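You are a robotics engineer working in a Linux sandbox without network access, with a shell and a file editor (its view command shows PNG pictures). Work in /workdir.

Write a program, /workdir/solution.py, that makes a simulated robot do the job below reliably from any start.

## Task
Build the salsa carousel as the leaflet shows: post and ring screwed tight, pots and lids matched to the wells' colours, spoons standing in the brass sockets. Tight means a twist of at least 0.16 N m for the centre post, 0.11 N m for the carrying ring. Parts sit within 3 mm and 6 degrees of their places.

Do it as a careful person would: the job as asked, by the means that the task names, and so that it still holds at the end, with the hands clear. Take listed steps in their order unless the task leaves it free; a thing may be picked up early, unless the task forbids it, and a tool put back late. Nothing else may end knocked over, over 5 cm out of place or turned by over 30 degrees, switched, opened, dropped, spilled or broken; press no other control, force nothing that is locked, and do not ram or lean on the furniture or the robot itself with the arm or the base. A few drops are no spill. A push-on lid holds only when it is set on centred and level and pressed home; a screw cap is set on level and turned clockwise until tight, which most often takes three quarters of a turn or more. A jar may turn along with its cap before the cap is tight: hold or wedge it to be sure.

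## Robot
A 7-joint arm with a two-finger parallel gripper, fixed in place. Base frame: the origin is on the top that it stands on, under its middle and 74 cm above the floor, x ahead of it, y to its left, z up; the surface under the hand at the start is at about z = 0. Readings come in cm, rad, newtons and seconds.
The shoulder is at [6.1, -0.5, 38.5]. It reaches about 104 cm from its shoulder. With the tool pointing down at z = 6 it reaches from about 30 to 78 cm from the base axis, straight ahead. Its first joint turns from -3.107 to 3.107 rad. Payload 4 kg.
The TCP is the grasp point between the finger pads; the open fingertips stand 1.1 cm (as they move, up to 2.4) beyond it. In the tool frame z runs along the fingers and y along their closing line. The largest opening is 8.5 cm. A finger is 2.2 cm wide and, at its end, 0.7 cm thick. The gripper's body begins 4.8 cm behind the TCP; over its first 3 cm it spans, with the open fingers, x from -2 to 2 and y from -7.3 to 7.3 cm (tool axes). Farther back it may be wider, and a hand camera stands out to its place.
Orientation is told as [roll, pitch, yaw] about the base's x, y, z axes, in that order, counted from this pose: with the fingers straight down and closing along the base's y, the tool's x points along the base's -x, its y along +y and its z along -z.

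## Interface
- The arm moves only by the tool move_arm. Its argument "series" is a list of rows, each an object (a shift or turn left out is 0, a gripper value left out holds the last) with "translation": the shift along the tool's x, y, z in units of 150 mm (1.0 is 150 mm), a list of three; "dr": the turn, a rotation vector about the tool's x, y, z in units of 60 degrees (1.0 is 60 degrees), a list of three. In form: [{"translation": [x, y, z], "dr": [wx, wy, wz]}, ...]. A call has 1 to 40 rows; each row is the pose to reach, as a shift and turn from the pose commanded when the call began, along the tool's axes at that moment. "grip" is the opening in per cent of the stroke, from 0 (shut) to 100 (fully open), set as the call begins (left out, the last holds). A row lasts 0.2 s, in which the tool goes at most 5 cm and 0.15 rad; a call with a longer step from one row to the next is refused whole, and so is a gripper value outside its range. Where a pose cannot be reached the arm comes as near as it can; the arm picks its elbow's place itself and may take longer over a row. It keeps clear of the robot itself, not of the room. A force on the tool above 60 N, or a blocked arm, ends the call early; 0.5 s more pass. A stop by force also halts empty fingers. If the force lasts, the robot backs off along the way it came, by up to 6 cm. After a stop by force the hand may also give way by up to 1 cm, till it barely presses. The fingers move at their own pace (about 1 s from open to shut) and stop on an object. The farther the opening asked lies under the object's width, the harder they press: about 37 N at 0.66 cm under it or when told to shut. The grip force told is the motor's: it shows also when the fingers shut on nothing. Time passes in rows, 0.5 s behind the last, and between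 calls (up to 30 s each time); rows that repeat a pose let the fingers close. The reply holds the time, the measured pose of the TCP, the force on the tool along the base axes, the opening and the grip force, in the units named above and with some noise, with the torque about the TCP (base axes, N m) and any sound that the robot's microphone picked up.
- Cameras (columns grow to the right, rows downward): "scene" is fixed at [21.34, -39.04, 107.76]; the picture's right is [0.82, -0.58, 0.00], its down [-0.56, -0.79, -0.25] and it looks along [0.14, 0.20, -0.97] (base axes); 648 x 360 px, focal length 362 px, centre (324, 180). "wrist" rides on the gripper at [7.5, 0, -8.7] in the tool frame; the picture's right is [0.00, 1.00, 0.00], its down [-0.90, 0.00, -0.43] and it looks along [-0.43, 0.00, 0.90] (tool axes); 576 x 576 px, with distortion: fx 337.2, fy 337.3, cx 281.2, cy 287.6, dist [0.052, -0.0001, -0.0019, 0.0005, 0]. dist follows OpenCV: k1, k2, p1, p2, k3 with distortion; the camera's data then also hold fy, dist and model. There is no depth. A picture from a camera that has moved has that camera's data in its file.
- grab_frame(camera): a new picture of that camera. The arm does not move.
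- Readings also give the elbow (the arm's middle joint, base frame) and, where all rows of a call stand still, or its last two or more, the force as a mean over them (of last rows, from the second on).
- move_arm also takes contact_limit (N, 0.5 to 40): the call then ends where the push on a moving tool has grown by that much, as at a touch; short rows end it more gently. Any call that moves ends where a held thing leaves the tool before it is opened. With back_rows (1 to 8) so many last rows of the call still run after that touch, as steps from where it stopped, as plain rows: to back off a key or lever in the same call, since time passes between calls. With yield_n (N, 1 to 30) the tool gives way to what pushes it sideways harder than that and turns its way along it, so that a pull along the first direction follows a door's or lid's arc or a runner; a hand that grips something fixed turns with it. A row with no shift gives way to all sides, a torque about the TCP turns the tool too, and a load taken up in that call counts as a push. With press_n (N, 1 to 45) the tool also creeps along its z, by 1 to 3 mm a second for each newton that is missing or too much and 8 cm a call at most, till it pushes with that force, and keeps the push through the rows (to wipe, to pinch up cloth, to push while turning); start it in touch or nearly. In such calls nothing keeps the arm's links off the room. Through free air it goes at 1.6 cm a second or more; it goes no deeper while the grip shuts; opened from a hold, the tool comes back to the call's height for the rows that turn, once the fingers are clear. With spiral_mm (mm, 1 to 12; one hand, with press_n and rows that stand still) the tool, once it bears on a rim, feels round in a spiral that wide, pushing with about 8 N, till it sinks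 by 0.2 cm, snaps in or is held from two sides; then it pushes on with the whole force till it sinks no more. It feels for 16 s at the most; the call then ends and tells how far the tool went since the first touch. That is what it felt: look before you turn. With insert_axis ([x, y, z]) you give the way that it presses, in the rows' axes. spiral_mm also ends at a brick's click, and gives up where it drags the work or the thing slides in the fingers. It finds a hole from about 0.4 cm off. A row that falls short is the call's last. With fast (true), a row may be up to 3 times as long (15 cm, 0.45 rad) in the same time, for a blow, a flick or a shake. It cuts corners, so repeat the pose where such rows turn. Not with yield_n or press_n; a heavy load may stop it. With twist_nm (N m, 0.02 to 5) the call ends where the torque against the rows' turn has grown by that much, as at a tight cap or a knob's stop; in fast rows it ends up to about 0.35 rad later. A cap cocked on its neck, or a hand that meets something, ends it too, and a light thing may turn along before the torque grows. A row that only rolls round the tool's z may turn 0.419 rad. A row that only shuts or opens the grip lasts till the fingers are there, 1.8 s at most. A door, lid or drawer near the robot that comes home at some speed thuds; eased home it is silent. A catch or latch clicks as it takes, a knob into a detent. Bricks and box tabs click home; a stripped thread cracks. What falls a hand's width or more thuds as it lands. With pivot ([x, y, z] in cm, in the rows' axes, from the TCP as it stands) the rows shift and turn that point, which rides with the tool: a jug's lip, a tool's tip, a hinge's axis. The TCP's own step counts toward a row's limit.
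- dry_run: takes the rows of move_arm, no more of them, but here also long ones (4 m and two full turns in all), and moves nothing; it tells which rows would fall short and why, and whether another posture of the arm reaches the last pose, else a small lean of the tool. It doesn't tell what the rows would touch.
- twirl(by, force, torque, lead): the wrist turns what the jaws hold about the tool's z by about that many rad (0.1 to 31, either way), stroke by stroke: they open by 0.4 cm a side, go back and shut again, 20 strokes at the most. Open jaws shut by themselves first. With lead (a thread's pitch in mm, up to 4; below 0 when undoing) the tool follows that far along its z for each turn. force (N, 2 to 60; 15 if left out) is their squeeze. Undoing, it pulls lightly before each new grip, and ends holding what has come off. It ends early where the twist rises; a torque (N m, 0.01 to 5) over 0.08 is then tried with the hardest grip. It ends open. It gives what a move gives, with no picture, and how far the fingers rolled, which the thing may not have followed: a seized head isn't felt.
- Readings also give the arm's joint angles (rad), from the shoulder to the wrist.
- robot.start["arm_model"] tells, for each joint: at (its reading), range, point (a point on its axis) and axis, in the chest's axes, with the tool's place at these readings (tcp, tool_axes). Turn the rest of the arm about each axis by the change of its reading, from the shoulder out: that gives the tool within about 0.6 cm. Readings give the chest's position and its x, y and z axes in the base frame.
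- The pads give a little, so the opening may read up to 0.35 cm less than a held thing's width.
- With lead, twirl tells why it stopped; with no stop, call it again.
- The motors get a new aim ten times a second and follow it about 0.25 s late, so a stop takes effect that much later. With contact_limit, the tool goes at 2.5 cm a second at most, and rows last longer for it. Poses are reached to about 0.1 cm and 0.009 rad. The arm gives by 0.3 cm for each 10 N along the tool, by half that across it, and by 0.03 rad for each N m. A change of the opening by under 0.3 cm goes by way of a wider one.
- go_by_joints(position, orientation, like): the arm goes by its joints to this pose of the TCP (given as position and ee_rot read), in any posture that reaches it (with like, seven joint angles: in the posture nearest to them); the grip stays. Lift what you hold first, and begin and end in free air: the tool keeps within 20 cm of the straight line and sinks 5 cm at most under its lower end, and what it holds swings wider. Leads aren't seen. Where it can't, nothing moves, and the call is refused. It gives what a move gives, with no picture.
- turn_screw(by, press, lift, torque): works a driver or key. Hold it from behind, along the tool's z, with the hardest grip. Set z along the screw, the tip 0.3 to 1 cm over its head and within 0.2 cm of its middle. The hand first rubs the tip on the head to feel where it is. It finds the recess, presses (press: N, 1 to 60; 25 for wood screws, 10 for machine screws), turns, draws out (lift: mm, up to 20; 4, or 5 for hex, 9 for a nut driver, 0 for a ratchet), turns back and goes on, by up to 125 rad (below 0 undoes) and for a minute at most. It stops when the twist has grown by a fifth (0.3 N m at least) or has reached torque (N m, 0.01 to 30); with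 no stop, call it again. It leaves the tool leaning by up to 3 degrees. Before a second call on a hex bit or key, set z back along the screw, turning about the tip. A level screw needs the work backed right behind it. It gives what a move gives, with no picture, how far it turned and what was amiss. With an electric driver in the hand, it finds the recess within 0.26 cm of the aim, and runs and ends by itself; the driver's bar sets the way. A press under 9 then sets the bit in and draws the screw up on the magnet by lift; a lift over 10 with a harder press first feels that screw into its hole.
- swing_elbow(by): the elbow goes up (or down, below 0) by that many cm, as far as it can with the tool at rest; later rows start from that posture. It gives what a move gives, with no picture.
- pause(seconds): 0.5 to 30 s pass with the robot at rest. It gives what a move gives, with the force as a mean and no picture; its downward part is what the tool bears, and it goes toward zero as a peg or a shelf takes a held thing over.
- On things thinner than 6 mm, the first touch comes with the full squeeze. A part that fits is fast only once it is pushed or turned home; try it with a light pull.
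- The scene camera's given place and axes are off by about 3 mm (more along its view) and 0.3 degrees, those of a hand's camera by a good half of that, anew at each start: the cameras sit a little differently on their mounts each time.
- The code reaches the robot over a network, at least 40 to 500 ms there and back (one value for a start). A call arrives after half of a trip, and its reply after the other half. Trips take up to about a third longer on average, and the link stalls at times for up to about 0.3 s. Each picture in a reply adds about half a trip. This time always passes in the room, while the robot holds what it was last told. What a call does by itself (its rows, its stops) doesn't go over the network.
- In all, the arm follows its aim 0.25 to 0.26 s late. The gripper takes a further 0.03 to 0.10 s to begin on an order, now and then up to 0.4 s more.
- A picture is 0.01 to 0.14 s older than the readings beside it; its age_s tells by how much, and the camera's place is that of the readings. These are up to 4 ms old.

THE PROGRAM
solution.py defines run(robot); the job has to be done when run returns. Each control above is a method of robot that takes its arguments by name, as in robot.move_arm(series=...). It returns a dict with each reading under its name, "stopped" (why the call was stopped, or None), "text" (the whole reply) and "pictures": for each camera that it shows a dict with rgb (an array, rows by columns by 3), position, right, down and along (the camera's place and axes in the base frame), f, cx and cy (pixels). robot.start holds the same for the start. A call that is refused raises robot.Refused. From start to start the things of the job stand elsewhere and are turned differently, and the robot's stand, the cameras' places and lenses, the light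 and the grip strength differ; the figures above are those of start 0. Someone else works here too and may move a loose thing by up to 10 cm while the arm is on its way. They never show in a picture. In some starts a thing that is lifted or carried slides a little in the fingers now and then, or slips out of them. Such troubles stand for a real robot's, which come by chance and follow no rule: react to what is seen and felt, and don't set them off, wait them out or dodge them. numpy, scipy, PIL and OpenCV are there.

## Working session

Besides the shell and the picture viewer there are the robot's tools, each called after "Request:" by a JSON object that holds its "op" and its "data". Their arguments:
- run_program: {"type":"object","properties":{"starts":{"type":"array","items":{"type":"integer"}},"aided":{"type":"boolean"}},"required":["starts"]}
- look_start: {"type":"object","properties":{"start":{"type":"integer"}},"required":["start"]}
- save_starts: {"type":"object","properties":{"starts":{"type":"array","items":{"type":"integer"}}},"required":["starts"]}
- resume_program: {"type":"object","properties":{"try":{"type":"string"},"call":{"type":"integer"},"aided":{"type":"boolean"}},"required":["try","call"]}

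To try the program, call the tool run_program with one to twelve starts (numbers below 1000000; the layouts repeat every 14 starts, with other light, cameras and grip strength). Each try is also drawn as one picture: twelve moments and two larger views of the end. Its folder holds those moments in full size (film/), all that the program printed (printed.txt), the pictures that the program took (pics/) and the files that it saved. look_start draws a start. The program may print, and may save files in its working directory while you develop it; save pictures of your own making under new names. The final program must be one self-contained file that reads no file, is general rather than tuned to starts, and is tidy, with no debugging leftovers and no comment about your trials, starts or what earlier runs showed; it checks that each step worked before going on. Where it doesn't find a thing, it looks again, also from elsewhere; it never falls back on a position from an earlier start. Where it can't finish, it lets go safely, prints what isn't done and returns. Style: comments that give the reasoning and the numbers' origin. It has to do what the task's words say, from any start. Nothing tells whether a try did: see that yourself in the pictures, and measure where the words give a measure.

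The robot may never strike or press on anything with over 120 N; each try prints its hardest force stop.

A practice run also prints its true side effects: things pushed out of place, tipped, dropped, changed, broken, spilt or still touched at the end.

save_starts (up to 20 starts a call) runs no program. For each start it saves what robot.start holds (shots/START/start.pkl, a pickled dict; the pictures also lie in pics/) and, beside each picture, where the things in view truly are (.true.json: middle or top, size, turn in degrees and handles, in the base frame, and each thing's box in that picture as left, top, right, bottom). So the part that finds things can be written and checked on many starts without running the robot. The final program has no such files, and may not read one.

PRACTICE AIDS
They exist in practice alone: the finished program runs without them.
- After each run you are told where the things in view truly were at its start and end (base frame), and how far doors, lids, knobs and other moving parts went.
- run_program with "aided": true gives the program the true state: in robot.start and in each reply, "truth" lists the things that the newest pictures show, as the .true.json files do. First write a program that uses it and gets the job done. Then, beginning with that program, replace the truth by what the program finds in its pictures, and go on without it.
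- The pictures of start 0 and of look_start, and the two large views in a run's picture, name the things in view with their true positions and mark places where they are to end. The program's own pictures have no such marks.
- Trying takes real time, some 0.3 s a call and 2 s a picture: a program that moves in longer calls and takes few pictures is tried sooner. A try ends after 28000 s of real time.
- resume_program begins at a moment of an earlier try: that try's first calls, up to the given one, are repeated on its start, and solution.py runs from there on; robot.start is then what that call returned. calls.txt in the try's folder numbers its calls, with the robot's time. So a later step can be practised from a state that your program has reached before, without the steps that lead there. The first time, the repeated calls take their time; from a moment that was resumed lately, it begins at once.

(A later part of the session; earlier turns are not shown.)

```bash
cd /workdir && cat src/a_base.py src/b_shape.py src/c_hand.py
```

```text
import collections
import copy
import functools
import itertools

import cv2
import numpy as np
from scipy.spatial.transform import Rotation
from scipy.stats import qmc

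PI = np.pi
UP = np.array([0.0, 0.0, 1.0])
TOOL_DOWN = np.diag([-1.0, 1.0, -1.0])  # the tool's axes at roll = pitch = yaw = 0


# ---------------------------------------------------------------- poses

def rot(vector):
    return cv2.Rodrigues(np.asarray(vector, float))[0]


def rotvec(matrix):
    return Rotation.from_matrix(matrix).as_rotvec()


def rot_z(angle):
    return rot([0.0, 0.0, angle])


def wrap(angle):
    return (angle + PI) % (2 * PI) - PI


def unit(vector):
    return vector / np.maximum(np.linalg.norm(vector, axis=-1, keepdims=True), 1e-12)


def heading(vector):
    return np.arctan2(vector[1], vector[0])


def level(angle):
    return np.array([np.cos(angle), np.sin(angle), 0.0])


def swing(a, b):
    """The shortest turn that takes direction a to direction b, as a rotation vector."""
    axis = np.cross(a, b)
    return unit(axis) * np.arctan2(np.linalg.norm(axis), a @ b)


class Pose:
    """A place p and axes R. a * b chains poses, a(points) maps points, a + v shifts in the base frame."""

    def __init__(self, p=(0, 0, 0), R=np.eye(3)):
        self.p, self.R = np.array(p, float), np.array(R, float)

    def __mul__(self, other):
        return Pose(self(other.p), self.R @ other.R)

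    def __add__(self, shift):
        return Pose(self.p + shift, self.R)

    def __call__(self, points):
        return np.asarray(points, float) @ self.R.T + self.p

    def inv(self):
        return Pose(-self.R.T @ self.p, self.R.T)

    def nudged(self, twist):
        """Shifted by twist[:3] along its own axes and turned by twist[3:] about them."""
        return self * Pose(twist[:3], rot(twist[3:]))

    @property
    def yaw(self):
        return heading(self.R[:, 0])

    @property
    def tilt(self):
        return np.arccos(np.clip(self.R[2, 2], -1, 1))


def upright(x, y, z=0.0, yaw=0.0):
    return Pose((x, y, z), rot_z(yaw))


# ---------------------------------------------------------------- shapes

MESH = 0.4  # cm between the points that stand for a surface


def circle(r, z, count=None):
    count = count or max(8, int(2 * PI * r / 0.25))
    a = (np.arange(count) + 0.5) * 2 * PI / count
    return np.c_[r * np.cos(a), r * np.sin(a), np.full(count, z)]


class Lathe:
    """A turned body. Its profile of (r, z) runs outward along the bottom, up, and inward over the top."""

    CELL = 0.02

    def __init__(self, profile, at=(0, 0, 0), axes=np.eye(3), crease=0.6):
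        self.profile = np.array(profile, float)
        self.at, self.axes = np.array(at, float), np.array(axes, float)
        self.back = np.linalg.inv(self.axes)
        self.runs = np.roll(self.profile, -1, 0) - self.profile
        self.normals = unit(self.runs[:, ::-1] * [1, -1])
        bend = np.arctan2(self.runs[:, 1], self.runs[:, 0])
        self.sharp = wrap(bend - np.roll(bend, 1)) > crease
        self.low, high = self.profile[:, 1].min(), self.profile[:, 1].max()
        wide = self.profile[:, 0].max()
        self.middle = self.outward([0, 0, (self.low + high) / 2])
        self.reach = np.hypot(wide, (high - self.low) / 2) * np.linalg.norm(self.axes, 2)
        # The section, shrunk a little so that a ray that grazes the body counts as free.
        section = np.zeros((int((high - self.low) / self.CELL) + 5, int(wide / self.CELL) + 3), np.uint8)
        cv2.fillPoly(section, [np.int32(np.round((self.profile - [0, self.low]) / self.CELL + [0, 2]))], 1)
        self.section = cv2.erode(section, np.ones((5, 5), np.uint8)).astype(bool)

    def outward(self, points):
        return np.asarray(points, float) @ self.axes.T + self.at

    def holds(self, points):
        q = (points - self.at) @ self.back.T
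        row = np.clip((q[..., 2] - self.low) / self.CELL + 2.5, 0, self.section.shape[0] - 1)
        col = np.minimum(np.hypot(q[..., 0], q[..., 1]) / self.CELL + 0.5, self.section.shape[1] - 1)
        return self.section[row.astype(int), col.astype(int)]

    def edges(self, eye):
        """Points on the creases and on the outline as seen from eye, and the edges' directions there."""
        eye = self.back @ (eye - self.at)
        points, ways = [], []
        for k, ((r, z), (nr, nz)) in enumerate(zip(self.profile, self.normals)):
            if r > 0:
                ring = circle(r, z)
                out, rise = ring[:, :2] @ eye[:2] / r - r, eye[2] - z
                front, before = nr * out + nz * rise > 0, self.normals[k - 1] @ [out, rise + 0 * out] > 0
                ring = ring[(front | before) if self.sharp[k] else (front != before)]
                points.append(ring)
                ways.append(np.cross(UP, ring))
            # A cone's outline lies at the two bearings where its normal is square to the line of sight.
            dr, dz = self.runs[k]
            if abs(nr) > 1e-3 and r + r + dr > 0:
                cosine = (r - nz * (eye[2] - z) / nr) / max(np.hypot(*eye[:2]), 1e-6)
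                count = int(np.ceil(np.hypot(dr, dz) / 0.25))
                for side in (1, -1) if abs(cosine) < 1 else ():
                    e = level(heading(eye) + side * np.arccos(cosine))
                    way = e * dr + UP * dz
                    points.append(e * r + UP * z + np.outer((np.arange(count) + 0.5) / count, way))
                    ways.append(np.tile(way, (count, 1)))
        return self.outward(np.vstack(points)), unit(np.vstack(ways) @ self.axes.T)

    def skin(self):
        """Points all over the surface."""
        return self.outward(np.vstack([circle(*(start + t * run), max(4, int(2 * PI * (start + t * run)[0] / MESH)))
                                       for start, run in zip(self.profile, self.runs)
                                       for t in np.arange(0, 1, 1 / np.ceil(np.linalg.norm(run) / MESH + 1e-6))]))


class Mark(Lathe):
    """A painted circle or the mouth of a recess: an edge without a body."""

    def __init__(self, r, z, at=(0, 0, 0)):
        super().__init__([(r, z - 0.01), (r, z), (r - 0.01, z)], at)
        self.sharp = np.array([False, True, False])

    def edges(self, eye):
        ring = circle(*self.profile[1])
        return self.outward(ring), unit(np.cross(UP, ring))


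class Box:
    def __init__(self, low, high):
        low, high = np.array(low, float), np.array(high, float)
        self.middle, self.half = (low + high) / 2, (high - low) / 2
        self.reach = np.linalg.norm(self.half)

    def holds(self, points):
        return np.all(np.abs(points - self.middle) < self.half - 0.04, -1)

    def edges(self, eye):
        points, ways = [], []
        for k in range(3):
            along = np.arange(0.12 - self.half[k], self.half[k], 0.25)
            for signs in ((0, 1, 1), (0, 1, -1), (0, -1, 1), (0, -1, -1)):
                points.append(self.middle + np.roll(signs, k) * self.half + np.outer(along, np.eye(3)[k]))
                ways.append(np.tile(np.eye(3)[k], (len(along), 1)))
        return np.vstack(points), np.vstack(ways)

    def skin(self):
        grid = np.stack(np.meshgrid(*[np.linspace(-h, h, int(2 * h / MESH) + 2) for h in self.half]), -1)
        grid = grid.reshape(-1, 3)
        return self.middle + grid[np.any(np.abs(grid) > self.half - 1e-6, 1)]


def edges_of(bodies, eye):
    return map(np.vstack, zip(*[body.edges(eye) for body in bodies]))


def hidden(points, eye, things):
    """Which points lie behind one of the (bodies, pose) things, by walking along the lines of sight."""
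    result = np.zeros(len(points), bool)
    for bodies, pose in things:
        local = pose.inv()
        start = local(points)
        rays = unit(local(eye) - start)
        for body in bodies:
            if isinstance(body, Mark):
                continue
            ahead = np.sum((body.middle - start) * rays, 1)
            chord2 = body.reach ** 2 - np.sum((body.middle - start) ** 2, 1) + ahead ** 2
            chord = np.sqrt(np.maximum(chord2, 0))
            near = np.flatnonzero((chord2 > 0) & (ahead + chord > 0) & ~result)
            if len(near):
                steps = np.maximum(ahead - chord, 0.1)[near, None] + np.arange(0, 2 * body.reach, 0.16)
                result[near] = body.holds(start[near, None] + steps[..., None] * rays[near, None]).any(1)
    return result


# ---------------------------------------------------------------- the hand

def fingertip(width):
    """How far the fingertips stand beyond the TCP: they swing on 5.7 cm links, from 2.4 shut to 1.1 open."""
    return 2.4 - 5.7 + np.sqrt(5.7 ** 2 - max(width / 2 - 0.63, 0) ** 2)


def hand_prisms(width):
    """The gripper as convex (y, z) outlines, each with its half thickness along the tool's x."""
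    y, tip = width / 2, fingertip(width)
    angle = np.arcsin(min((y - 0.57) / 5.75, 1)) + 0.1
    knuckle = np.array([3.06, -8.35]) + 3.17 * level(0.68 - angle)[:2]
    side = [([(y, tip), (y + 0.75, tip), (y + 1.4, tip - 2.2), (y + 1.4, tip - 3.75), (y, tip - 3.75)], 1.1),
            ([(y + 0.1, tip - 3.75), (y + 1.4, tip - 3.2), (y + 3.2, tip - 4.8), knuckle + (0.7, 0),
              (3.0, -9.0), (0.6, -7.7)], 1.95)]
    palm = np.array([(-3.7, -6.3), (3.7, -6.3), (3.7, -14), (-3.7, -14)]), 3.5
    return [(np.array(outline) * (s, 1), half) for outline, half in side for s in (1, -1)] + [palm]


def hand_corners(width):
    return [np.vstack([np.c_[np.full(len(outline), x), outline] for x in (-half, half)])
            for outline, half in hand_prisms(width)]


@functools.lru_cache(None)
def hand_skin(width):
    """Points on the fingers, the palm, the last link and the camera, in the tool's axes."""
    points = []
    for outline, half in hand_prisms(width)[:-1]:
        for a, b in zip(outline, np.roll(outline, -1, 0)):
            yz = np.linspace(a, b, int(np.linalg.norm(b - a) / 0.6) + 2)
            points += [np.c_[np.full(len(yz), x), yz] for x in np.linspace(-half, half, int(half / 0.3) + 2)]
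    points += [circle(r, z, 24) for r, z in ((0.8, -6.3), (1.8, -6.3), (2.8, -6.3), (3.6, -6.6), (3.8, -8), (3.8, -10))]
    points += [circle(4.6, z, 24) for z in range(-14, -34, -3)]
    points.append(Box((3, -4.6, -12), (10, 4.6, -7.5)).skin()[::5])
    return np.vstack(points)


def hand_axes(yaw, pitch=0.0):
    """Fingers down, closing across yaw; the camera stands out against yaw. Pitch leans the hand toward yaw."""
    return rot_z(yaw) @ rot([0, pitch, 0]) @ TOOL_DOWN
```

```bash
cd /workdir && cat src/d_view.py src/e_fit.py
```

```text
# ---------------------------------------------------------------- pictures

def sample(image, uv):
    flat = np.float32(uv).reshape(-1, 2)
    padded = np.zeros((-(-len(flat) // 1024) * 1024, 2), np.float32)  # remap takes no maps over 32767 long
    padded[:len(flat)] = flat
    found = cv2.remap(image, padded.reshape(-1, 1024, 2), None, cv2.INTER_LINEAR, borderMode=cv2.BORDER_CONSTANT)
    return found.reshape((-1,) + image.shape[2:])[:len(flat)].reshape(uv.shape[:-1] + image.shape[2:])


def camera_of(picture):
    u, _, vt = np.linalg.svd(np.array([picture['right'], picture['down'], picture['along']], float).T)
    return Pose(picture['position'], u @ vt)


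class View:
    """A picture of the wrist camera, freed of its lens's distortion.

    mount is the correction of the camera's given place, shared by all views. free marks what the hand doesn't hide.
    """

    def __init__(self, picture, tool, width, mount):
        self.given, self.tool, self.mount = camera_of(picture), tool, mount
        self.lens = np.array([[picture['f'], 0, picture['cx']], [0, picture.get('fy', picture['f']), picture['cy']],
                              [0, 0, 1]])
        rgb = np.float32(picture['rgb'])
        maps = cv2.initUndistortRectifyMap(self.lens, np.array(picture.get('dist', np.zeros(5)), float), None,
                                           self.lens, rgb.shape[1::-1], cv2.CV_32FC1)
        self.soft = np.maximum(cv2.remap(cv2.GaussianBlur(rgb, (0, 0), 0.6), *maps, cv2.INTER_LANCZOS4), 0)
        hand = cv2.remap(np.zeros(rgb.shape[:2], np.uint8), *maps, cv2.INTER_NEAREST, borderValue=1)
        for corners in hand_corners(width):
            corners[:, 2] = np.maximum(corners[:, 2], -8.0)  # the rest lies behind the camera
            cv2.fillConvexPoly(hand, cv2.convexHull(np.int32(np.clip(self.project(tool(corners)), -3000, 3000))), 1)
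        hand[[0, -1]] = hand[:, [0, -1]] = 1
        self.free = np.float32(1 - cv2.dilate(hand, np.ones((9, 9), np.uint8)))
        self.paints = None

    @property
    def camera(self):
        return self.given.nudged(self.mount)

    def project(self, points):
        q = self.camera.inv()(points) @ self.lens.T
        return q[..., :2] / np.maximum(q[..., 2:], 1e-3)

    def pixels(self, places, points):
        """The flat index of the pixel of each place + each point. What is out of view falls on the picture's border."""
        camera, (height, width) = self.camera, self.free.shape
        a, b = (np.float32(self.lens @ (array @ camera.R).T) for array in (places - camera.p, points))
        scale = 1 / np.maximum(a[2, :, None] + b[2], 1e-3)
        u, v = (np.int32(np.clip((a[k, :, None] + b[k]) * scale + 0.5, 0, end - 1))
                for k, end in enumerate((width, height)))
        return v * width + u

    def shows(self, points):
        return sample(self.free, self.project(points)) > 0.99

    def from_hand(self):
        """The same view in the tool's axes."""
        view = copy.copy(self)
        view.given = self.tool.inv() * self.given
        return view

# ---------------------------------------------------------------- fitting shapes to edges

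class Trace:
    """The edges that a shape at a pose should show in a view, and the picture's contrast across each of them."""

    STEP = 0.5   # pixels between samples across an edge
    FAINT = 0.012  # change of log brightness per pixel: about twice what wood grain gives

    def __init__(self, view, bodies, pose, others, span):
        self.view = view
        eye = view.camera.p
        points, ways = edges_of(bodies, pose.inv()(eye))
        keep = np.flatnonzero(view.shows(pose(points)))
        keep = keep[~hidden(pose(points[keep]), eye, [(bodies, pose)] + list(others))]
        self.points, ways = points[keep], ways[keep]
        self.uv = view.project(pose(self.points))
        along = view.project(pose(self.points + 0.05 * ways)) - self.uv
        # An edge that runs along the line of sight is short in the picture and counts for little.
        self.weight = np.minimum(np.linalg.norm(along, axis=1) * 5 / 3.0, 1)
        along = unit(along)
        self.normal = along[:, ::-1] * (1, -1)
        self.offsets = np.arange(-span - 1, span + 1.1, self.STEP)
        if not len(keep):
            self.contrast = np.zeros((0, len(self.offsets)))
            return
        line = self.uv[:, None] + self.offsets[:, None] * self.normal[:, None]
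        strip = sum(sample(view.soft, line + t * along[:, None]) for t in (-1.2, 0, 1.2)) / 3
        self.contrast = np.linalg.norm(np.gradient(strip, self.STEP, axis=1), axis=2) / np.sqrt(3)
        # Taken as a share of the brightness there, an edge is as strong in the shade as in the light.
        self.contrast *= (sample(view.free, line) > 0.99) / (strip.mean((1, 2))[:, None] + 30)

    def shift(self, pose):
        """How many pixels each edge point moves across its edge when the shape takes this pose."""
        return np.sum((self.view.project(pose(self.points)) - self.uv) * self.normal, 1)

    def support(self, shifts):
        """How much edge there is at these shifts; the last axis runs over the points."""
        c = self.contrast
        crest = c - 0.35 * (np.roll(c, 4, 1) + np.roll(c, -4, 1))  # favours sharp edges over shading
        worth = np.clip(crest, 0, None)
        worth = worth / (worth + 2 * self.FAINT) * self.weight[:, None]
        worth[:, [0, -1]] = 0
        index = np.clip(np.rint((shifts - self.offsets[0]) / self.STEP), 0, len(self.offsets) - 1).astype(int)
        return worth[np.arange(len(c)), index].sum(-1)

    def crests(self, within):
        """For each point the sub-pixel place of the best edge within so many pixels, and the trust in it."""
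        c = self.contrast
        peak = np.zeros_like(c)
        peak[:, 1:-1] = c[:, 1:-1] * (c[:, 1:-1] >= c[:, :-2]) * (c[:, 1:-1] > c[:, 2:]) * (c[:, :-2] * c[:, 2:] > 0)
        rank = np.sqrt(peak) * (peak > self.FAINT) * np.clip(1 - (self.offsets / within) ** 2 / 2, 0, None)
        rows, k = np.arange(len(c)), np.clip(rank.argmax(1), 1, c.shape[1] - 2)
        left, top, right = c[rows, k - 1], c[rows, k], c[rows, k + 1]
        place = self.offsets[k] + self.STEP * np.clip((left - right) / (2 * (left + right - 2 * top) - 1e-9), -1, 1)
        return place, (rank[rows, k] > 0) * top / (top + 2 * self.FAINT) * self.weight


def solve(residuals, prior, scales):
    """Robust Gauss-Newton from zero. residuals(x) gives (pixels, trust); prior is the spread expected of x.

    In each round, residuals over that round's scale count for less.
    """
    x = np.zeros(len(prior))
    r, trust = residuals(x)
    jacobian = np.array([(residuals(step)[0] - r) / 1e-4 for step in np.eye(len(x)) * 1e-4]).T
    for scale in scales:
        weight = trust / (1 + ((r + jacobian @ x) / scale) ** 2)
        x = -np.linalg.solve(jacobian.T * weight @ jacobian + np.diag(np.asarray(prior, float) ** -2.0),
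                             jacobian.T * weight @ r)
    return x


def twists(pose, frame, spans):
    """Moves of a part along and about the axes of frame, by spans (x, y, z, then the turns), in its own axes."""
    local = frame.inv() * pose
    moves = np.diag(np.array(spans, float))[np.flatnonzero(spans)]
    return np.c_[(moves[:, :3] + np.cross(moves[:, 3:], local.p)) @ local.R, moves[:, 3:] @ local.R]


Fit = collections.namedtuple('Fit', 'pose support count')


def fit(views, bodies, pose, spans, frame=None, others=()):
    """Moves a shape onto the edges in the views, searching within spans along and about the axes of frame.

    The result tells what share of its visible edges the pictures bear out, and how many points those are.
    """
    free = twists(pose, frame or Pose(pose.p), spans)

    def traces(span):
        made = [Trace(view, bodies, pose, others, span) for view in views]
        return [trace for trace in made if len(trace.points) > 3]

    def slopes(trace):
        return np.array([trace.shift(pose.nudged(1e-3 * twist)) * 1e3 for twist in free])

    # Coarse: score a spread of moves against the contrast profiles, twice, the second time more finely.
    spread = qmc.Halton(len(free), scramble=False).random(500 * len(free)) * 2 - 1
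    spread[0] = 0
    nearest = min(np.linalg.norm(view.camera.p - pose(bodies[0].middle)) for view in views)
    for scale in 1.0, 0.3:
        seen = traces(min(40.0, 3 + scale * 450 / nearest * max(*spans[:3], 4 * max(spans[3:]))))
        if not seen:
            return Fit(pose, 0.0, 0)
        score = sum(trace.support(scale * spread @ slopes(trace)) for trace in seen)
        pose = pose.nudged(scale * spread[np.argmax(score * (1 - 0.03 * scale * np.sum(spread ** 2, 1)))] @ free)
    # Fine: least squares on the nearest crests.
    for within in 2.0, 1.2:
        seen = traces(3)
        if not seen:
            return Fit(pose, 0.0, 0)
        place, trust = map(np.concatenate, zip(*[trace.crests(within) for trace in seen]))

        def residuals(x):
            return np.concatenate([trace.shift(pose.nudged(x @ free)) for trace in seen]) - place, trust

        x = solve(residuals, np.full(len(free), 0.5), [0.6] * 4)
        left = residuals(x)[0]
        pose = pose.nudged(x @ free)
    weight = np.concatenate([trace.weight for trace in seen])
    good = np.sum(weight * (trust > 0) * (np.abs(left) < 0.9))
    return Fit(pose, good / weight.sum(), good)


def calibrate(views, things):
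    """Corrects the camera's mount, shared by the views, together with the places of the (bodies, pose) things."""
    mount, poses = views[0].mount, [pose for _, pose in things]
    slide = np.eye(6)[[0, 1, 5]]
    for slack in 0.9, 0.25:
        # Each view is first fitted by itself, so that the right edges are matched however far off the mount is.
        seen = []
        for (k, (bodies, _)), view in itertools.product(enumerate(things), views):
            others = things[:k] + things[k + 1:]
            alone = fit([view], bodies, poses[k], (slack, slack, 0, 0, 0, 0), others=others)
            if alone.support > 0.6 and alone.count > 20:
                seen.append((k, Trace(view, bodies, alone.pose, others, 4)))
        if not seen:
            break
        place, trust = map(np.concatenate, zip(*[trace.crests(1.5) for _, trace in seen]))
        before = mount.copy()

        def placed(x):
            mount[:] = before + x[:6]
            return [pose.nudged(step @ slide) for pose, step in zip(poses, x[6:].reshape(-1, 3))]

        def residuals(x):
            moved = placed(x)
            return np.concatenate([trace.shift(moved[k]) for k, trace in seen]) - place, trust

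        prior = [0.2] * 3 + [0.005] * 3 + [0.3, 0.3, 0.02] * len(things)
        poses = placed(solve(residuals, prior, np.geomspace(30, 0.6, 12)))
    return poses
```

```bash
cd /workdir && cat src/f_parts.py src/g_detect.py
```

```text
# ---------------------------------------------------------------- the kit

WOOD, DARK, WHITE, BROWN, RED, GREEN, YELLOW, CLAY, OPEN = (1 << k for k in range(9))
COLOURS = {'yellow': YELLOW, 'red': RED, 'green': GREEN}  # the order of the wells, anticlockwise
WELLS = [6.2 * level(k * 2 * PI / 3) for k in range(3)]   # in the turntable's axes, x toward the yellow well
SOCKETS = [7.4 * level((k + 0.5) * 2 * PI / 3) for k in range(3)]
ROUND = 24                                                 # a round part is tried at so many turns
LEANS = (0, -0.1, -0.2, -0.3, 0.15)                        # pitches of the hand that keep it off the post
ANY_TILT = np.linspace(0, PI, 13)
LONG_TILT = np.r_[0, PI / 2 + 0.15 * np.arange(-6, 6)]     # a long thin thing stands, lies or leans low
HOLES = [np.array([x, 0.0, 0.0]) for x in (-6, 0, 6)]     # in the spoon block


def rings(*sizes, count=12):
    return np.vstack([circle(r, z, count) for r, z in sizes])


def row_of(xs, ys, z):
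    return np.array([(x, y, z) for x in xs for y in ys], float)


class Part:
    """A thing of the kit: origin in the middle of its underside, z up. Sizes are in cm, from close-up pictures.

    probes: (paints, points) where the upright part shows one of these paints, or none of them if negative.
    paints: what it may look like from any side.     alike: how many turns about z look the same.
    tilts: the tilts at which it may come to rest.    steady: the tilt from which it drops back upright.
    height, girth: where it is gripped from above, across one of the yaws, and how wide it is there.
    waist: the same two for a grip from the side.     depth: from first overlapping its seat till it is home.
    """

    def __init__(self, name, bodies, probes, paints, alike=ROUND, tilts=(0,), steady=0.0,
                 height=0.0, girth=0.0, yaws=(0,), pitches=(0,), waist=None, depth=0.0):
        self.name, self.bodies, self.probes, self.paints, self.alike = name, bodies, probes, paints, alike
        self.tilts, self.steady, self.girth, self.waist, self.depth = tilts, steady, girth, waist, depth
        self.grips = [Pose((0, 0, height), hand_axes(yaw, pitch)) for yaw in yaws for pitch in pitches]
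        self.skin = np.vstack([body.skin() for body in bodies if not isinstance(body, Mark)])
        self.radius = np.hypot(self.skin[:, 0], self.skin[:, 1]).max()
        self.middle = self.skin[:, 2].max() / 2 * UP
        self.size = max(self.radius, self.middle[2])
        self.base = self.offset = None  # what carries it (None: nothing that moves), and its pose on that

    @property
    def pose(self):
        if self.base is None or self.offset is None:
            return self.offset
        return self.base.pose and self.base.pose * self.offset

    def put(self, pose, base=None):
        self.base, self.offset = base, base.pose.inv() * pose if base else pose

    def rides_on(self, other):
        return isinstance(self.base, Part) and (self.base is other or self.base.rides_on(other))

    def spins(self):
        return [upright(0, 0, 0, k * 2 * PI / self.alike) for k in range(self.alike)]

    def attitudes(self):
        """The ways it may stand or lie, so closely spaced that its ends move by some 7 mm from one to the next."""
        step = 0.7 / self.size
        for tilt in self.tilts:
            if tilt < 0.5:
                ways = np.linspace(0, 2 * PI, int(2 * PI * np.sin(tilt) / step) + 1, False)
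                spins = np.arange(0, 2 * PI / self.alike, 0.7 / self.radius if self.alike != ROUND else PI)
            else:
                ways = np.linspace(0, 2 * PI, int(2 * PI * abs(np.sin(tilt)) / step) + 1, False)
                spins = np.arange(0, 2 * PI / self.alike, PI / 2)
            for way, spin in itertools.product(ways, spins):
                yield rot_z(way) @ rot([0, tilt, 0]) @ rot_z(spin)


def make_foot():
    disc = Lathe([(0, 0), (7.8, 0), (7.98, 0.4), (7.98, 1.15), (7.7, 1.35), (0, 1.8)], crease=PI)
    spindle = Lathe([(0, 1.5), (0.6, 1.5), (0.6, 6.53), (0.39, 6.63), (0.39, 7.7), (0.3, 7.8), (0, 7.8)], crease=1)
    probes = [(DARK, rings((4, 1.6), (7.3, 1.4))), (-DARK, rings((9, 0.5), count=24))]
    return Part('foot', [disc, spindle], probes, DARK)


def make_bearing():
    body = Lathe([(0.65, 0), (2.32, 0), (2.37, 0.05), (2.37, 0.95), (2.32, 1), (0.65, 1)], crease=1)
    probes = [(YELLOW, rings((1.2, 1), (1.9, 1))), (-YELLOW, rings((3, 0.5))), (-YELLOW, rings((0.15, 1), count=4))]
    return Part('bearing ring', [body], probes, YELLOW, tilts=ANY_TILT[:7], steady=1.0,
                height=2.4, girth=4.7, waist=(0.5, 4.7), depth=6.0)


def make_turntable():
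    bodies = [Lathe([(0.65, 0), (9.7, 0), (9.81, 0.15), (9.81, 1.38), (9.7, 1.48), (0.65, 1.48)], crease=1.2),
              Lathe([(0.63, 1.2), (1.77, 1.2), (1.77, 3.61), (0.63, 3.61)])]
    bodies += [Mark(r, 1.48, well) for well in WELLS for r in (3.2, 2.51)]
    bodies += [Lathe([(0.56, 1.2), (0.89, 1.2), (0.89, 3.86), (0.56, 3.86)], socket) for socket in SOCKETS]
    probes = [(BROWN, rings((1.2, 3.6), (9.4, 1.4))), (-BROWN, rings((11, 0.7), count=18))]
    probes += [(paint, rings((2.8, 1.5), (1.2, 1.2), count=6) + well) for paint, well in zip(COLOURS.values(), WELLS)]
    return Part('turntable', bodies, probes, BROWN | RED | GREEN | YELLOW, alike=1, tilts=(0, 0.1, 0.2),
                height=4.2, girth=3.5, yaws=np.arange(24) * PI / 12, depth=5.0)


def make_post():
    wood = Lathe([(0, 0), (1.48, 0), (1.5, 1.69), (1.08, 2.42), (1.08, 3.63), (1.39, 5.1), (1.4, 7.62), (1.09, 8.57),
                  (0, 8.57)])
    stud = Lathe([(0, 8.3), (0.29, 8.3), (0.29, 9.42), (0.22, 9.54), (0, 9.54)], crease=PI)
    probes = [(WHITE, rings((0.08, 9.3), count=3)), (WOOD, rings((0.9, 8), (0.9, 5), (1, 1), count=6)),
              (WOOD, rings((2.5, 0)))]
    return Part('centre post', [wood, stud], probes, WOOD, tilts=LONG_TILT, steady=0.12,
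                height=7.2, girth=2.8, waist=(6.3, 2.8), depth=0.8)


def make_ring():
    base = Lathe([(0, 0), (1.08, 0), (1.08, 1.23), (0.35, 1.8), (0, 1.8)])
    on_edge = rot([PI / 2, 0, 0])  # the loop stands in the part's xz plane
    loop = Lathe(circle(0.29, 0, 12)[:, :2] + (1.68, 0), (0, 0, 3.36), on_edge)
    probes = [(YELLOW, rings((0.5, 1.2), count=6)), (YELLOW, circle(1.68, 0, 12) @ on_edge.T + 3.36 * UP),
              (WOOD, rings((2.0, 0), (2.8, 0)))]
    return Part('carrying ring', [base, loop], probes, YELLOW, alike=2, tilts=ANY_TILT[:10], steady=0.25,
                height=4.2, girth=0.6, waist=(3.36, 3.9), depth=0.65)


def make_pot(colour):
    body = Lathe([(0, 0), (2.28, 0), (2.28, 0.65), (2.9, 1.9), (3.0, 2.5), (2.93, 4.4), (2.99, 5.26), (2.64, 5.26),
                  (2.64, 2.8), (1.8, 0.8), (0, 0.8)], crease=1.7)
    paint = COLOURS[colour]
    probes = [(CLAY, rings((1, 5.2), (2.1, 5.2), count=8)), (-CLAY, rings((3.4, 5.2))),
              (paint, rings((2.87, 5.2), count=24))]
    return Part(colour + ' pot', [body, Mark(2.64, 5.26), Mark(2.99, 3.29), Mark(2.96, 4.07)], probes, paint | CLAY,
                tilts=ANY_TILT, steady=0.4, height=4.6, girth=5.9, pitches=LEANS, waist=(3.2, 5.9), depth=0.7)


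def make_lid(colour):
    body = Lathe([(0, 0), (2.4, 0), (2.4, 0.69), (2.98, 0.69), (2.98, 0.99), (0.7, 1.76), (0.65, 2.2), (0.88, 2.37),
                  (0.88, 3.26), (0.7, 3.42), (0, 3.42)], crease=1.4)
    paint = COLOURS[colour]
    probes = [(paint, rings((1.6, 1.5), (2.6, 1.1))), (WOOD, rings((3.8, 0.6))),
              (paint, rings((0.2, 1.7), (0.3, 3.2), count=4))]
    return Part(colour + ' lid', [body], probes, paint, tilts=ANY_TILT, steady=0.9,
                height=4.2, girth=1.75, pitches=LEANS, waist=(0.85, 5.9), depth=0.7)


def make_block():
    bodies = [Box((-8, -1.8, 0), (8, 1.8, 3))] + [Mark(0.55, 3, hole) for hole in HOLES]
    along = np.linspace(-7.3, 7.3, 9)
    probes = [(BROWN, row_of(along, (-1.2, 1.2), 3)), (WOOD, row_of(along, (-3.8, 3.8), 1)),
              (WOOD, row_of((-10, 10), (-1.5, 0, 1.5), 1))]
    return Part('spoon block', bodies, probes, BROWN, alike=2)


def make_spoon(number):
    """The bowl is hollow toward the part's x."""
    handle = Lathe([(0, 0), (0.5, 0), (0.5, 7.58), (0, 7.58)])
    bowl = Lathe([(0, -0.77), (0.56, -0.77), (1.14, -0.5), (1.4, 0), (0, 0)], (0.385, 0, 9.46),
                 [(0, 0, 1), (1, 0, 0), (0, 1.27, 0)], crease=1)
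    return Part('spoon %d' % number, [handle, bowl], [], WOOD, alike=1, tilts=LONG_TILT, steady=0.1,
                height=10.8, girth=0.77, yaws=(PI / 2, -PI / 2), waist=(6.0, 1.0), depth=2.45)


def make_leaflet():
    """An A3 page on a stand; the origin is in the middle of its foot and it leans back toward y by 27 degrees."""
    along = np.linspace(-20.3, 20.3, 15)
    margins = np.vstack([row_of((-20.6, 20.6), (0.51 * z,), z) for z in (2, 4, 6, 8)])
    page = Part('leaflet', [Box((-21, 0, 0), (21, 19.3, 0.5))],
                [(WHITE, row_of(along, (0.25,), 0.5)), (WOOD, row_of(along, (-1.2,), 0)), (WHITE, margins),
                 (-WHITE, row_of((-22.5, 22.5), (0, 0.5, 1), 0.3))], WHITE, alike=1)
    page.skin[:, 2] = np.minimum(page.skin[:, 1] / 0.47 + 1, 27)
    return page


# ---------------------------------------------------------------- finding things by their colours

def tints(view):
    """Red and blue against green, and brightness, all as logarithms."""
    log = np.log(view.soft + 4)
    return log[..., 0] - log[..., 1], log[..., 2] - log[..., 1], log[..., 1]


def table_tint(views):
    """The commonest warm tint in views of the table: the reference that takes out the light's colour cast."""
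    u, v = np.concatenate([np.array(tints(view)[:2])[:, view.free > 0][:, ::7] for view in views], 1)
    counts, us, vs = np.histogram2d(u, v, (np.arange(0.04, 0.4, 0.01), np.arange(-0.6, -0.1, 0.01)))
    i, j = np.unravel_index(cv2.GaussianBlur(counts, (0, 0), 1.5).argmax(), counts.shape)
    return us[i] + 0.005, vs[j] + 0.005


def paint_map(view, table):
    """For each pixel the paints that it may be. The bounds lie midway between the kit's colours and the table's."""
    u, v, light = tints(view)
    u, v = u - table[0], v - table[1]
    bare = (np.abs(u) < 0.05) & (np.abs(v) < 0.07) & (view.free > 0)
    light = light - (np.percentile(light[bare], 60) if bare.sum() > 500 else np.log(160))
    grey = (u < -0.05) & (u > -0.28) & (v > 0.13)
    paints = (WOOD * ((np.abs(u) < 0.09) & (v > -0.24) & (v < 0.12) & (light > -0.55))
              + DARK * (grey & (light < -0.45)) + WHITE * (grey & (light > -0.55))
              + BROWN * ((u > 0) & (u < 0.28) & (v > -0.2) & (v < 0.22) & (light < -0.38))
              + RED * ((u > 0.22) & (v > -0.05) & (light > -1.3)) + GREEN * (u < -0.25)
              + YELLOW * ((v < -0.26) & (u > -0.1) & (u < 0.27) & (light > -0.8))
              + CLAY * ((u > 0.25) & (v < 0.08) & (light < -0.75)))
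    return np.uint16((paints + OPEN) * (view.free > 0))


def paints_at(view, places, points):
    return view.paints.take(view.pixels(places, points))


def likeness(views, probes, places, axes):
    """How well the colours suit a part at each of the places: the geometric mean of its probes' shares of hits."""
    result = np.ones(len(places))
    for paint, points in probes:
        alive = np.flatnonzero(result > 0)
        hits, seen = np.zeros(len(alive)), np.zeros(len(alive))
        for view in views:
            paints = paints_at(view, places[alive], points @ axes.T)
            seen += (paints > 0).sum(1)
            hits += ((paints > 0) & ((paints & abs(paint) > 0) == (paint > 0))).sum(1)
        # One view can be fooled by what lies behind, so hits count fully only if a second one has some too.
        share = hits / np.maximum(seen, min(1.5, 0.8 * len(views)) * len(points))
        result[alive] *= np.where(share > 0.12, share, 0)
    return result ** (1 / len(probes))


def candidates(views, part, places, most=6):
    """The best upright poses of a part at the places, by colour alone."""
    paint, points = part.probes[0]
    middle = points[np.argsort(np.hypot(points[:, 0], points[:, 1]))[:3]] * (0.5, 0.5, 1)
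    places = places[np.any([paints_at(view, places, middle) & paint for view in views], (0, 2))]
    count = 1 if part.alike == ROUND else int(2 * PI * max(part.radius, 3) / part.alike / 0.9)
    turns = [rot_z(k * 2 * PI / part.alike / count) for k in range(count)]
    scores = np.array([likeness(views, part.probes, places, axes) for axes in turns])
    found, best = [], scores.max(0)
    while len(found) < most and best.size and best.max() > max([0.4] + [0.7 * score for score, _ in found]):
        k = best.argmax()
        found.append((best[k], Pose(places[k], turns[scores[:, k].argmax()])))
        best[np.linalg.norm(places - places[k], axis=1) < max(2, part.radius)] = 0
    return found


# ---------------------------------------------------------------- finding a thing however it lies

WAYS = 8  # directions of edges that are told apart


def edge_maps(view, known):
    """For each direction, how clear an edge runs near each pixel. The known (bodies, pose) things' are left out."""
    dx, dy = (cv2.Sobel(view.soft, -1, *order, scale=1 / 8) / (view.soft.mean(2, keepdims=True) + 30)
              for order in ((1, 0), (0, 1)))
    xx, xy, yy = (dx * dx).mean(2), (dx * dy).mean(2), (dy * dy).mean(2)
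    clear = view.free / (xx + yy + (2.5 * Trace.FAINT) ** 2)
    for k, (bodies, pose) in enumerate(known):
        for u, v in np.int32(Trace(view, bodies, pose, known[:k] + known[k + 1:], 0).uv + 0.5):
            cv2.circle(clear, (int(u), int(v)), 2, 0, -1)
    maps = []
    for angle in np.arange(WAYS) * 2 * PI / WAYS:
        along = np.clip(((yy - xx) * np.cos(angle) - 2 * xy * np.sin(angle)) * clear, 0, None) ** 2
        maps.append(cv2.GaussianBlur(cv2.dilate(np.float32(along), np.ones((5, 5), np.uint8)), (0, 0), 1.5))
    return np.array(maps)


def thinned(points, count):
    return points[np.linspace(0, len(points) - 1, min(count, len(points))).astype(int)]


def paint_share(views, part, middles, axes):
    """How much of the part would show its own paints, with its middle at each of the places."""
    points = 0.8 * (thinned(part.skin, 14) - part.middle) @ axes.T
    paints = np.array([paints_at(view, middles, points) for view in views])
    return np.sum(paints & part.paints > 0, (0, 2)) / np.maximum(np.sum(paints > 0, (0, 2)), 20)


def outline_share(views, maps, part, middles, axes):
    """How much of the part's outline the pictures would show, with its middle at each of the places."""
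    total, seen, whole, centre = 0, 0, 0, middles.mean(0)
    for view, edge_map in zip(views, maps):
        eye = (view.camera.p - centre) @ axes + part.middle
        points, ways = (thinned(array, 70) for array in edges_of(part.bodies, eye))
        keep = ~hidden(points, eye, [(part.bodies, Pose())])
        points, ways = (points[keep] - part.middle) @ axes.T, ways[keep] @ axes.T
        runs = view.project(centre + points + 0.1 * ways) - view.project(centre + points)
        way = np.rint(heading(runs.T) * WAYS / PI).astype(int) % WAYS
        pixels = view.pixels(middles, points)
        total = total + edge_map.take(pixels + np.int32(way * view.free.size)).sum(1)
        seen, whole = seen + view.free.take(pixels).sum(1), whole + len(points)
    return total / np.maximum(seen, 0.6 * whole)


def rummage(views, part, known, resting, attitudes):
    """Tries the part at every attitude and at every place that resting(axes) gives for its middle."""
    maps, rough = [edge_maps(view, known) for view in views], []
    for axes in attitudes:
        middles = resting(axes)
        share = paint_share(views, part, middles, axes)
        middles, share = middles[share > 0.35], np.minimum(share[share > 0.35], 0.7)
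        if len(middles):
            score = outline_share(views, maps, part, middles, axes) * share
            rough += [(score[k], Pose(middles[k], axes) * Pose(-part.middle)) for k in np.argsort(-score)[:4]]
    picks = []
    for _, pose in sorted(rough, key=lambda option: -option[0])[:400]:
        apart = [np.linalg.norm(pose(part.skin[::40]) - other(part.skin[::40]), axis=1).mean() for other in picks]
        if min(apart, default=9) > 1.0 and len(picks) < 20:
            picks.append(pose)
    return picks
```

```bash
cd /workdir && cat src/h_arm.py src/j_world.py
```

```text
# ---------------------------------------------------------------- the arm

BASE_AXIS = np.array([6.0, 0.0, 0.0])
SHOULDER = np.array([6.1, -0.5, 38.5])
STROKE = 8.5


class Trouble(Exception):
    """A step has not worked; the text says why."""


class Slipped(Trouble):
    pass


def bearing(point):
    return heading(point - BASE_AXIS)


def wrist_angles(pose):
    """The tool's lean and its twist, both counted from the bearing of the TCP. The last joint is at twist - pi."""
    axes = rot_z(-bearing(pose.p)) @ pose.R
    lean = swing(-UP, axes[:, 2])
    return lean, heading((rot(-lean) @ axes @ TOOL_DOWN)[:, 0]) % (2 * PI)


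def ease(pose):
    """How far from its limits the arm is at this pose; below 0 it can't be there.

    The wrist, 31 cm behind the TCP, must lie 25.2 to 72.8 cm from the shoulder (the elbow's range), and the
    last joint needs 0.5 rad to spare, since the elbow's swivel adds to it.
    """
    span = np.linalg.norm(pose((0, 0, -30.95)) - SHOULDER)
    twist = wrist_angles(pose)[1]
    return min(span - 25.7, 72 - span, 6 * (min(twist, 2 * PI - twist) - 0.5))


def eased(count):
    """Shares of a move for count rows that start and end gently."""
    t = np.arange(1, count + 1) / count
    return (t + t * t * (3 - 2 * t)) / 2


class Arm:
    """Keeps track of the commanded pose (aim), from which the rows count, and of the measured one (pose)."""

    def __init__(self, robot):
        self.robot = robot
        self.load = None  # the part in the fingers
        self.held_width = 0.0
        self.mount = np.zeros(6)
        self.read(robot.start)
        self.aim = self.pose
        picture = robot.start['pictures']['wrist']
        self.camera = self.pose.inv() * camera_of(picture)

    def read(self, reply):
        self.reply = reply
        self.pose = Pose(reply['position'], Rotation.from_euler('xyz', reply['ee_rot']).as_matrix() @ TOOL_DOWN)
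        self.width = reply['gripper_width']
        self.stop = reply['stopped'] or ''

    def look(self):
        picture = self.robot.grab_frame(camera='wrist')['pictures']['wrist']
        self.pose = camera_of(picture) * self.camera.inv()
        return View(picture, self.pose, self.width, self.mount)

    def rows(self, poses, touching=False, **options):
        """One call through the poses; tells whether it ran to its end."""
        start, back = self.aim, self.aim.inv()
        series = [{'translation': ((back * pose).p / 15).tolist(), 'dr': (rotvec((back * pose).R) * 3 / PI).tolist()}
                  for pose in poses]
        self.read(self.robot.move_arm(series=series, **options))
        self.aim = poses[-1]
        miss = self.pose.p - self.aim.p
        short = 'out of reach' in self.reply['text'] or np.linalg.norm(miss) > 0.8
        if "row's line" in self.stop:
            way = unit(self.aim.p - start.p)
            self.aim = self.aim + way * (miss @ way)
        elif self.stop or short:
            self.aim = self.pose
        elif 'press_n' in options:
            self.aim = self.aim + self.aim.R[:, 2] * (miss @ self.aim.R[:, 2])
        elif not touching:
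            # In free air the arm scatters about its aim, so a part of each miss is the book-keeping's own error.
            self.aim = Pose(self.aim.p + 0.3 * miss, self.aim.R @ rot(0.3 * rotvec(self.aim.R.T @ self.pose.R)))
        if self.load and self.width < self.held_width - max(0.25 * self.held_width, 0.3):
            raise Slipped('it slipped out of the fingers')
        return not (self.stop or short)

    def line(self, goal, step=3.0, **options):
        shift, turn = goal.p - self.aim.p, rotvec(self.aim.R.T @ goal.R)
        count = int(1.25 * max(np.linalg.norm(shift) / step, np.linalg.norm(turn) / 0.14)) + 1
        return self.rows([Pose(self.aim.p + t * shift, self.aim.R @ rot(t * turn)) for t in eased(count)], **options)

    def settle(self, goal):
        """Goes to goal, and once more if the arm's scatter has left it over 0.6 mm off."""
        for _ in range(2):
            if np.linalg.norm(self.pose.p - goal.p) > 0.06 or np.linalg.norm(rotvec(self.pose.R.T @ goal.R)) > 0.008:
                self.line(goal)

    def arc(self, goal, bulge=0.0):
        """Poses from the aim to goal round the base, turning the wrist the way that avoids its last joint's end."""
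        ends = []
        for pose in (self.aim, goal):
            lean, twist = wrist_angles(pose)
            ends.append(np.r_[np.hypot(*(pose.p - BASE_AXIS)[:2]), bearing(pose.p), pose.p[2], twist, lean])
        ends[0][3] += 2 * PI * np.round((self.reply['joint angles'][6] + PI - ends[0][3]) / (2 * PI))
        change = ends[1] - ends[0]
        length = np.linalg.norm([abs(change[0]) + 3 * abs(bulge), (max(ends[0][0], ends[1][0]) + abs(bulge)) * change[1],
                                 change[2]])
        turn = abs(change[1] + change[3]) + np.linalg.norm(change[4:]) + abs(change[1]) * np.linalg.norm(ends[0][4:])
        poses = []
        for t in eased(int(1.25 * max(length / 4.2, turn / 0.14)) + 1):
            r, angle, z, twist, *lean = ends[0] + t * change
            poses.append(Pose(BASE_AXIS + (r + bulge * np.sin(PI * t)) * level(angle) + z * UP,
                              rot_z(angle) @ rot(lean) @ hand_axes(twist)))
        return poses

    def follow(self, poses):
        """Goes through free air, in calls of less than half a turn each."""
        for piece in np.array_split(np.array(poses), -(-len(poses) // 21)):
            if not self.rows(list(piece)) and np.linalg.norm(self.pose.p - piece[-1].p) > 1.5:
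                raise Trouble('the arm was stopped on its way')

    def grip(self, width):
        if width > 0:
            self.load = None
        self.rows([self.aim], touching=True, grip=float(np.clip(100 * width / STROKE, 0, 100)))

    def force(self):
        """The mean force on the tool; a single reading is too noisy for light touches."""
        self.read(self.robot.pause(seconds=0.5))
        return np.array(self.reply.get('mean force', self.reply['ft_force']), float)

    def torque(self):
        """The twist about the vertical, as a mean of readings that scatter by 0.025 N m."""
        readings = []
        for _ in range(4):
            self.force()
            readings.append(self.reply['wrist_torque'][2])
        return np.mean(readings)


# ---------------------------------------------------------------- the room

PLATE = Box((-8.8, -12.8, 6), (12.5, 22.2, 9.7))  # the robot's mounting plate, which overhangs the table
MAST = np.array([-2.0, 17.0, 0.0])                # a mast stands on it here


class Room:
    """The height of everything known, on a grid, as it is and widened by each of several gaps."""

    CELL, CORNER, SHAPE = 0.25, np.array([-40.0, -90.0]), (560, 720)
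    GAPS = (0.25, 0.5, 0.75, 1.0, 1.5, 2.0)

    def __init__(self, parts):
        points = np.vstack([PLATE.skin()] + [circle(r, 60) + MAST for r in np.arange(0.2, 6, MESH)]
                           + [part.pose(part.skin) for part in parts if part.pose])
        top = np.zeros(self.SHAPE, np.float32)
        np.maximum.at(top, self.cells(points), points[:, 2])
        self.tops = [cv2.dilate(top, self.disc(gap)) for gap in self.GAPS]
        self.ground = cv2.erode(self.tops[0], self.disc(0.5))  # what bears a thing: the heights, a little narrowed

    def disc(self, radius):
        return cv2.getStructuringElement(cv2.MORPH_ELLIPSE, (2 * int(radius / self.CELL) + 1,) * 2)

    def cells(self, points):
        index = np.clip((points[..., :2] - self.CORNER) / self.CELL, 0, np.array(self.SHAPE) - 1).astype(int)
        return index[..., 0], index[..., 1]

    def gap(self, points):
        """The sideways room round the points, which they also keep on their way straight down; 0 if there is none."""
        cells, result = self.cells(points), 0.0
        for gap, top in zip(self.GAPS, self.tops):
            if np.any(points[:, 2] < top[cells] + 0.1):
                break
            result = gap
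        return result

    def rise(self, points, wide=True):
        """How far the points have to rise to clear everything within 2 cm of them, or else right under them."""
        return np.max(self.tops[-1 if wide else 0][self.cells(points)] - points[:, 2])

    def resting(self, part, places, axes):
        """Where the part's middle is if it rests at the places: on the table, or on top of what stands there."""
        points = (part.skin - part.middle) @ axes.T
        points = np.vstack([points[points[:, 2].argmin()], thinned(points[points[:, 2] < 0.2], 40)])
        table = -points[0, 2]
        heights = np.max(self.ground[self.cells(places[:, None] + points)] - points[:, 2], 1)
        raised = (heights > table + 0.3) & (heights < table + 12)
        return np.vstack([(places + table * UP)[self.ground[self.cells(places)] == 0],
                          (places + np.outer(heights, UP))[raised]])

# ---------------------------------------------------------------- keeping track of the things

class World:
    """Where everything is, as last seen, and how to move the hand among it."""

    def __init__(self, robot):
        self.arm = Arm(robot)
        scene = camera_of(robot.start['pictures']['scene'])
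        self.ahead = bearing(scene.p - scene.R[:, 2] * scene.p[2] / scene.R[2, 2])  # where the scene camera aims
        self.table = None
        self.leaflet, self.foot, self.block = make_leaflet(), make_foot(), make_block()
        self.bearing, self.turntable, self.post, self.ring = make_bearing(), make_turntable(), make_post(), make_ring()
        self.pots = [make_pot(colour) for colour in COLOURS]
        self.lids = [make_lid(colour) for colour in COLOURS]
        self.spoons = [make_spoon(k + 1) for k in range(3)]
        # From large to small: what is found rules out its own patch of the table for the rest.
        self.on_table = [self.leaflet, self.foot, self.turntable, self.block, *self.pots, *self.lids,
                         self.bearing, self.ring, self.post]
        self.parts = self.on_table + self.spoons

    # Moving

    def room(self, *without):
        return Room([part for part in self.parts if part not in without and part is not self.arm.load])

    def outline(self):
        """Points on the hand and on what it holds, in the tool's axes."""
        points, load = hand_skin(round(min(self.arm.width, STROKE), 1)), self.arm.load
        return np.vstack([points, load.offset(load.skin[::3])]) if load else points

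    def go(self, goal):
        """Takes the hand to goal, over or round what is in the way, and a held part no higher than it must."""
        arm, room, outline, ways = self.arm, self.room(), self.outline(), []
        if np.linalg.norm((goal.p - arm.aim.p)[:2]) < 0.4 and np.linalg.norm(rotvec(arm.aim.R.T @ goal.R)) < 0.08:
            return arm.line(goal)
        for bulge in (0, 7, -7, 14, -14) if arm.load else (0,):
            poses = [arm.aim] + arm.arc(goal, bulge)
            heights = np.array([pose.p[2] + max(room.rise(pose(outline)), 0) for pose in poses])
            if not arm.load:
                heights[1:-1] = np.maximum(heights[1:-1], 15)
            apart = np.abs(np.subtract.outer(*[np.arange(len(poses))] * 2))
            heights = np.max(heights - 2.2 * np.maximum(apart - 1, 0), 1)  # up a row early, down a row late
            poses = [pose + (z - pose.p[2]) * UP for pose, z in zip(poses, heights)]
            strain = max(0, -min(ease(pose) for pose in poses[1:]))
            ways.append((heights.max() + heights.mean() + 0.15 * abs(bulge) + 30 * strain, poses))
        poses = min(ways, key=lambda way: way[0])[1]
        if poses[0].p[2] > arm.aim.p[2] + 0.1:
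            arm.line(poses[0])
        arm.follow(poses[1:])
        if poses[-1].p[2] > goal.p[2] + 0.1:
            arm.line(goal)

    def viewpoint(self, point, height, twist=None):
        """The handiest pose from which the camera sees point, or None."""
        room, skin, best = self.room(), hand_skin(round(min(self.arm.width, STROKE), 1)), []
        now = wrist_angles(self.arm.aim)[1] if twist is None else twist
        for turn in np.arange(0.8, 5.5, 0.2):
            for pitch in (0, 0.2, 0.4):
                # The camera looks 0.44 rad toward the fingers; the point is put a little to their free side.
                axes = hand_axes(bearing(point) + turn, pitch)
                sight = axes @ np.array([-np.sin(0.3), 0, np.cos(0.3)])
                pose = Pose(point - sight * (height + 8.7 - point[2]) / -sight[2] - axes @ self.arm.camera.p, axes)
                if ease(pose) > 0.5 and room.rise(pose(skin)) < 0:
                    best.append((abs(turn - now) + pitch, pose))
        return min(best, key=lambda option: option[0])[1] if best else None

    # Seeing

    def look(self):
        view = self.arm.look()
        view.paints = paint_map(view, self.table or table_tint([view]))
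        return view

    def look_at(self, point, height, twist=None):
        pose = self.viewpoint(point, height, twist) or self.viewpoint(point, height + 12, twist)
        if pose:
            self.go(pose)
        return self.look()

    def others(self, *parts):
        return [(other.bodies, other.pose) for other in self.parts
                if other.pose and other not in parts and other is not self.leaflet]

    def measure(self, part, views, spans, frame=None, least=0.5):
        """Fits the part's pose anew, within spans along and about frame's axes; tells whether it was there."""
        frame = frame or Pose(part.pose.p)
        pose, support, count = fit(views, part.bodies, part.pose, twists(part.pose, frame, spans), self.others(part))
        if support < least or count < 12:
            return False
        part.put(pose, part.base)
        return True

    def measure_standing(self, part, views, slack=0.6):
        return self.measure(part, views, (slack, slack, 0, 0, 0, (part.alike != ROUND) * min(slack / part.radius, 0.3)))

    def free_places(self, part, centre, span):
        """A grid of places within reach where the part could stand: not in another, nor behind the leaflet."""
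        ticks = np.arange(-span, span + 0.1, 0.25 if part.radius < 2.2 else 0.5 if part.radius < 12 else 0.7)
        places = np.stack(np.meshgrid(centre[0] + ticks, centre[1] + ticks, [0.0]), -1).reshape(-1, 3)
        out = np.linalg.norm(places - BASE_AXIS, axis=1)
        places = places[(out > 18) & (out < 85)]
        for other in self.on_table:
            if other is not part and other.pose and other.base is None:
                local = other.pose.inv()(places)
                if other in (self.leaflet, self.block):
                    inside = np.all((local > other.skin.min(0) - 0.5)[:, :2] & (local < other.skin.max(0) + 0.5)[:, :2], 1)
                else:
                    inside = np.hypot(local[:, 0], local[:, 1]) < other.radius
                places = places[~inside]
        return places

    def find(self, part, views, centre=BASE_AXIS, span=85):
        """Searches the views for the part standing on the table."""
        found = []
        for score, pose in candidates(views, part, self.free_places(part, centre, span)):
            support = 1.0
            if part is not self.leaflet:
                turn = (part.alike != ROUND) * min(0.8 / part.radius, 0.3)
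                pose, support, _ = fit(views, part.bodies, pose, twists(pose, Pose(pose.p), (0.6, 0.6, 0, 0, 0, turn)),
                                       self.others(part, *self.spoons))
            if support > 0.5 and score > (0.85 if part is self.leaflet else 0.5):
                found.append((score * support, pose))
        if found:
            part.put(max(found, key=lambda option: option[0])[1])
        return bool(found)

    def survey(self):
        """Finds the kit, sweeping outward from where the scene camera aims, and calibrates the wrist camera on it."""
        arm, views = self.arm, []
        arm.line(arm.aim + max(36 - arm.aim.p[2], 0) * UP)  # over the leaflet, the tallest thing here
        arm.grip(STROKE)
        first = [self.ahead + turn for turn in (-0.3, 0.1, 0.5, 0.9)]
        first = first if bearing(arm.aim.p) < self.ahead + 0.3 else first[::-1]
        further = [self.ahead + turn for turn in (1.3, -0.7, -1.1, 1.7, -1.5, -1.9)]
        calibrated = False
        for angle in first + [angle for angle in further if abs(angle) < 1.8] + first:
            # Leaning outward by 0.35 rad, the camera looks nearly straight down and sees the whole reach.
            arm.follow(arm.arc(Pose(BASE_AXIS + 42 * level(angle) + 34 * UP, hand_axes(angle + PI, 0.35))))
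            views.append(self.look())
            if len(views) < len(first):
                continue
            self.table = self.table or table_tint(views)
            for part in self.leaflet, self.foot:
                part.pose or self.find(part, views)
            if self.foot.pose and not calibrated:
                # Seen from all round and from near and far, the foot tells how the camera really sits.
                for height, twist in ((26, 0.9), (15, PI), (22, 5.3)):
                    views.append(self.look_at(self.foot.pose.p + 2 * UP, height, twist))
                self.calibrate(views, [self.foot])
                calibrated = True
                arm.line(arm.aim + (34 - arm.aim.p[2]) * UP)
            if calibrated and all([part.pose or self.find(part, views) for part in self.on_table]):
                self.calibrate(views, self.on_table[1:])
                break
        else:
            raise Trouble('not found: ' + ', '.join(part.name for part in self.on_table if not part.pose))
        for spoon, hole in zip(self.spoons, HOLES):
            spoon.put(self.block.pose * upright(*hole[:2], 0.6, PI / 2), self.block)

    def calibrate(self, views, parts):
        poses, _ = calibrate(views, [(part.bodies, part.pose) for part in parts])
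        for part, pose in zip(parts, poses):
            part.put(pose)

    def find_again(self, part):
        """Looks for a part that is no longer where it was, from several sides and then from higher up."""
        last, views = part.pose.p * (1, 1, 0), []
        part.put(None)
        self.arm.line(self.arm.aim + max(20 - self.arm.aim.p[2], 0) * UP)
        for height, twist, span in ((28, None, 13), (28, 2.0, 13), (32, 4.3, 20), (36, PI, 30)):
            views.append(self.look_at(last, height, twist))
            if len(views) > 1 and self.find(part, views, last, span):
                return
        part.put(Pose(last))
        raise Trouble('it is not to be seen')

    def measure_carousel(self, views):
        """Measures the foot anew, by the turntable once that covers it."""
        top = self.turntable if self.turntable.base is self.foot else self.foot
        if not self.measure_standing(top, views, 0.5):
            return False
        if top is self.turntable:
            pose = top.pose
            self.foot.put(upright(*pose.p[:2], 0, self.foot.pose.yaw))
            top.put(pose, self.foot)
        return True
```

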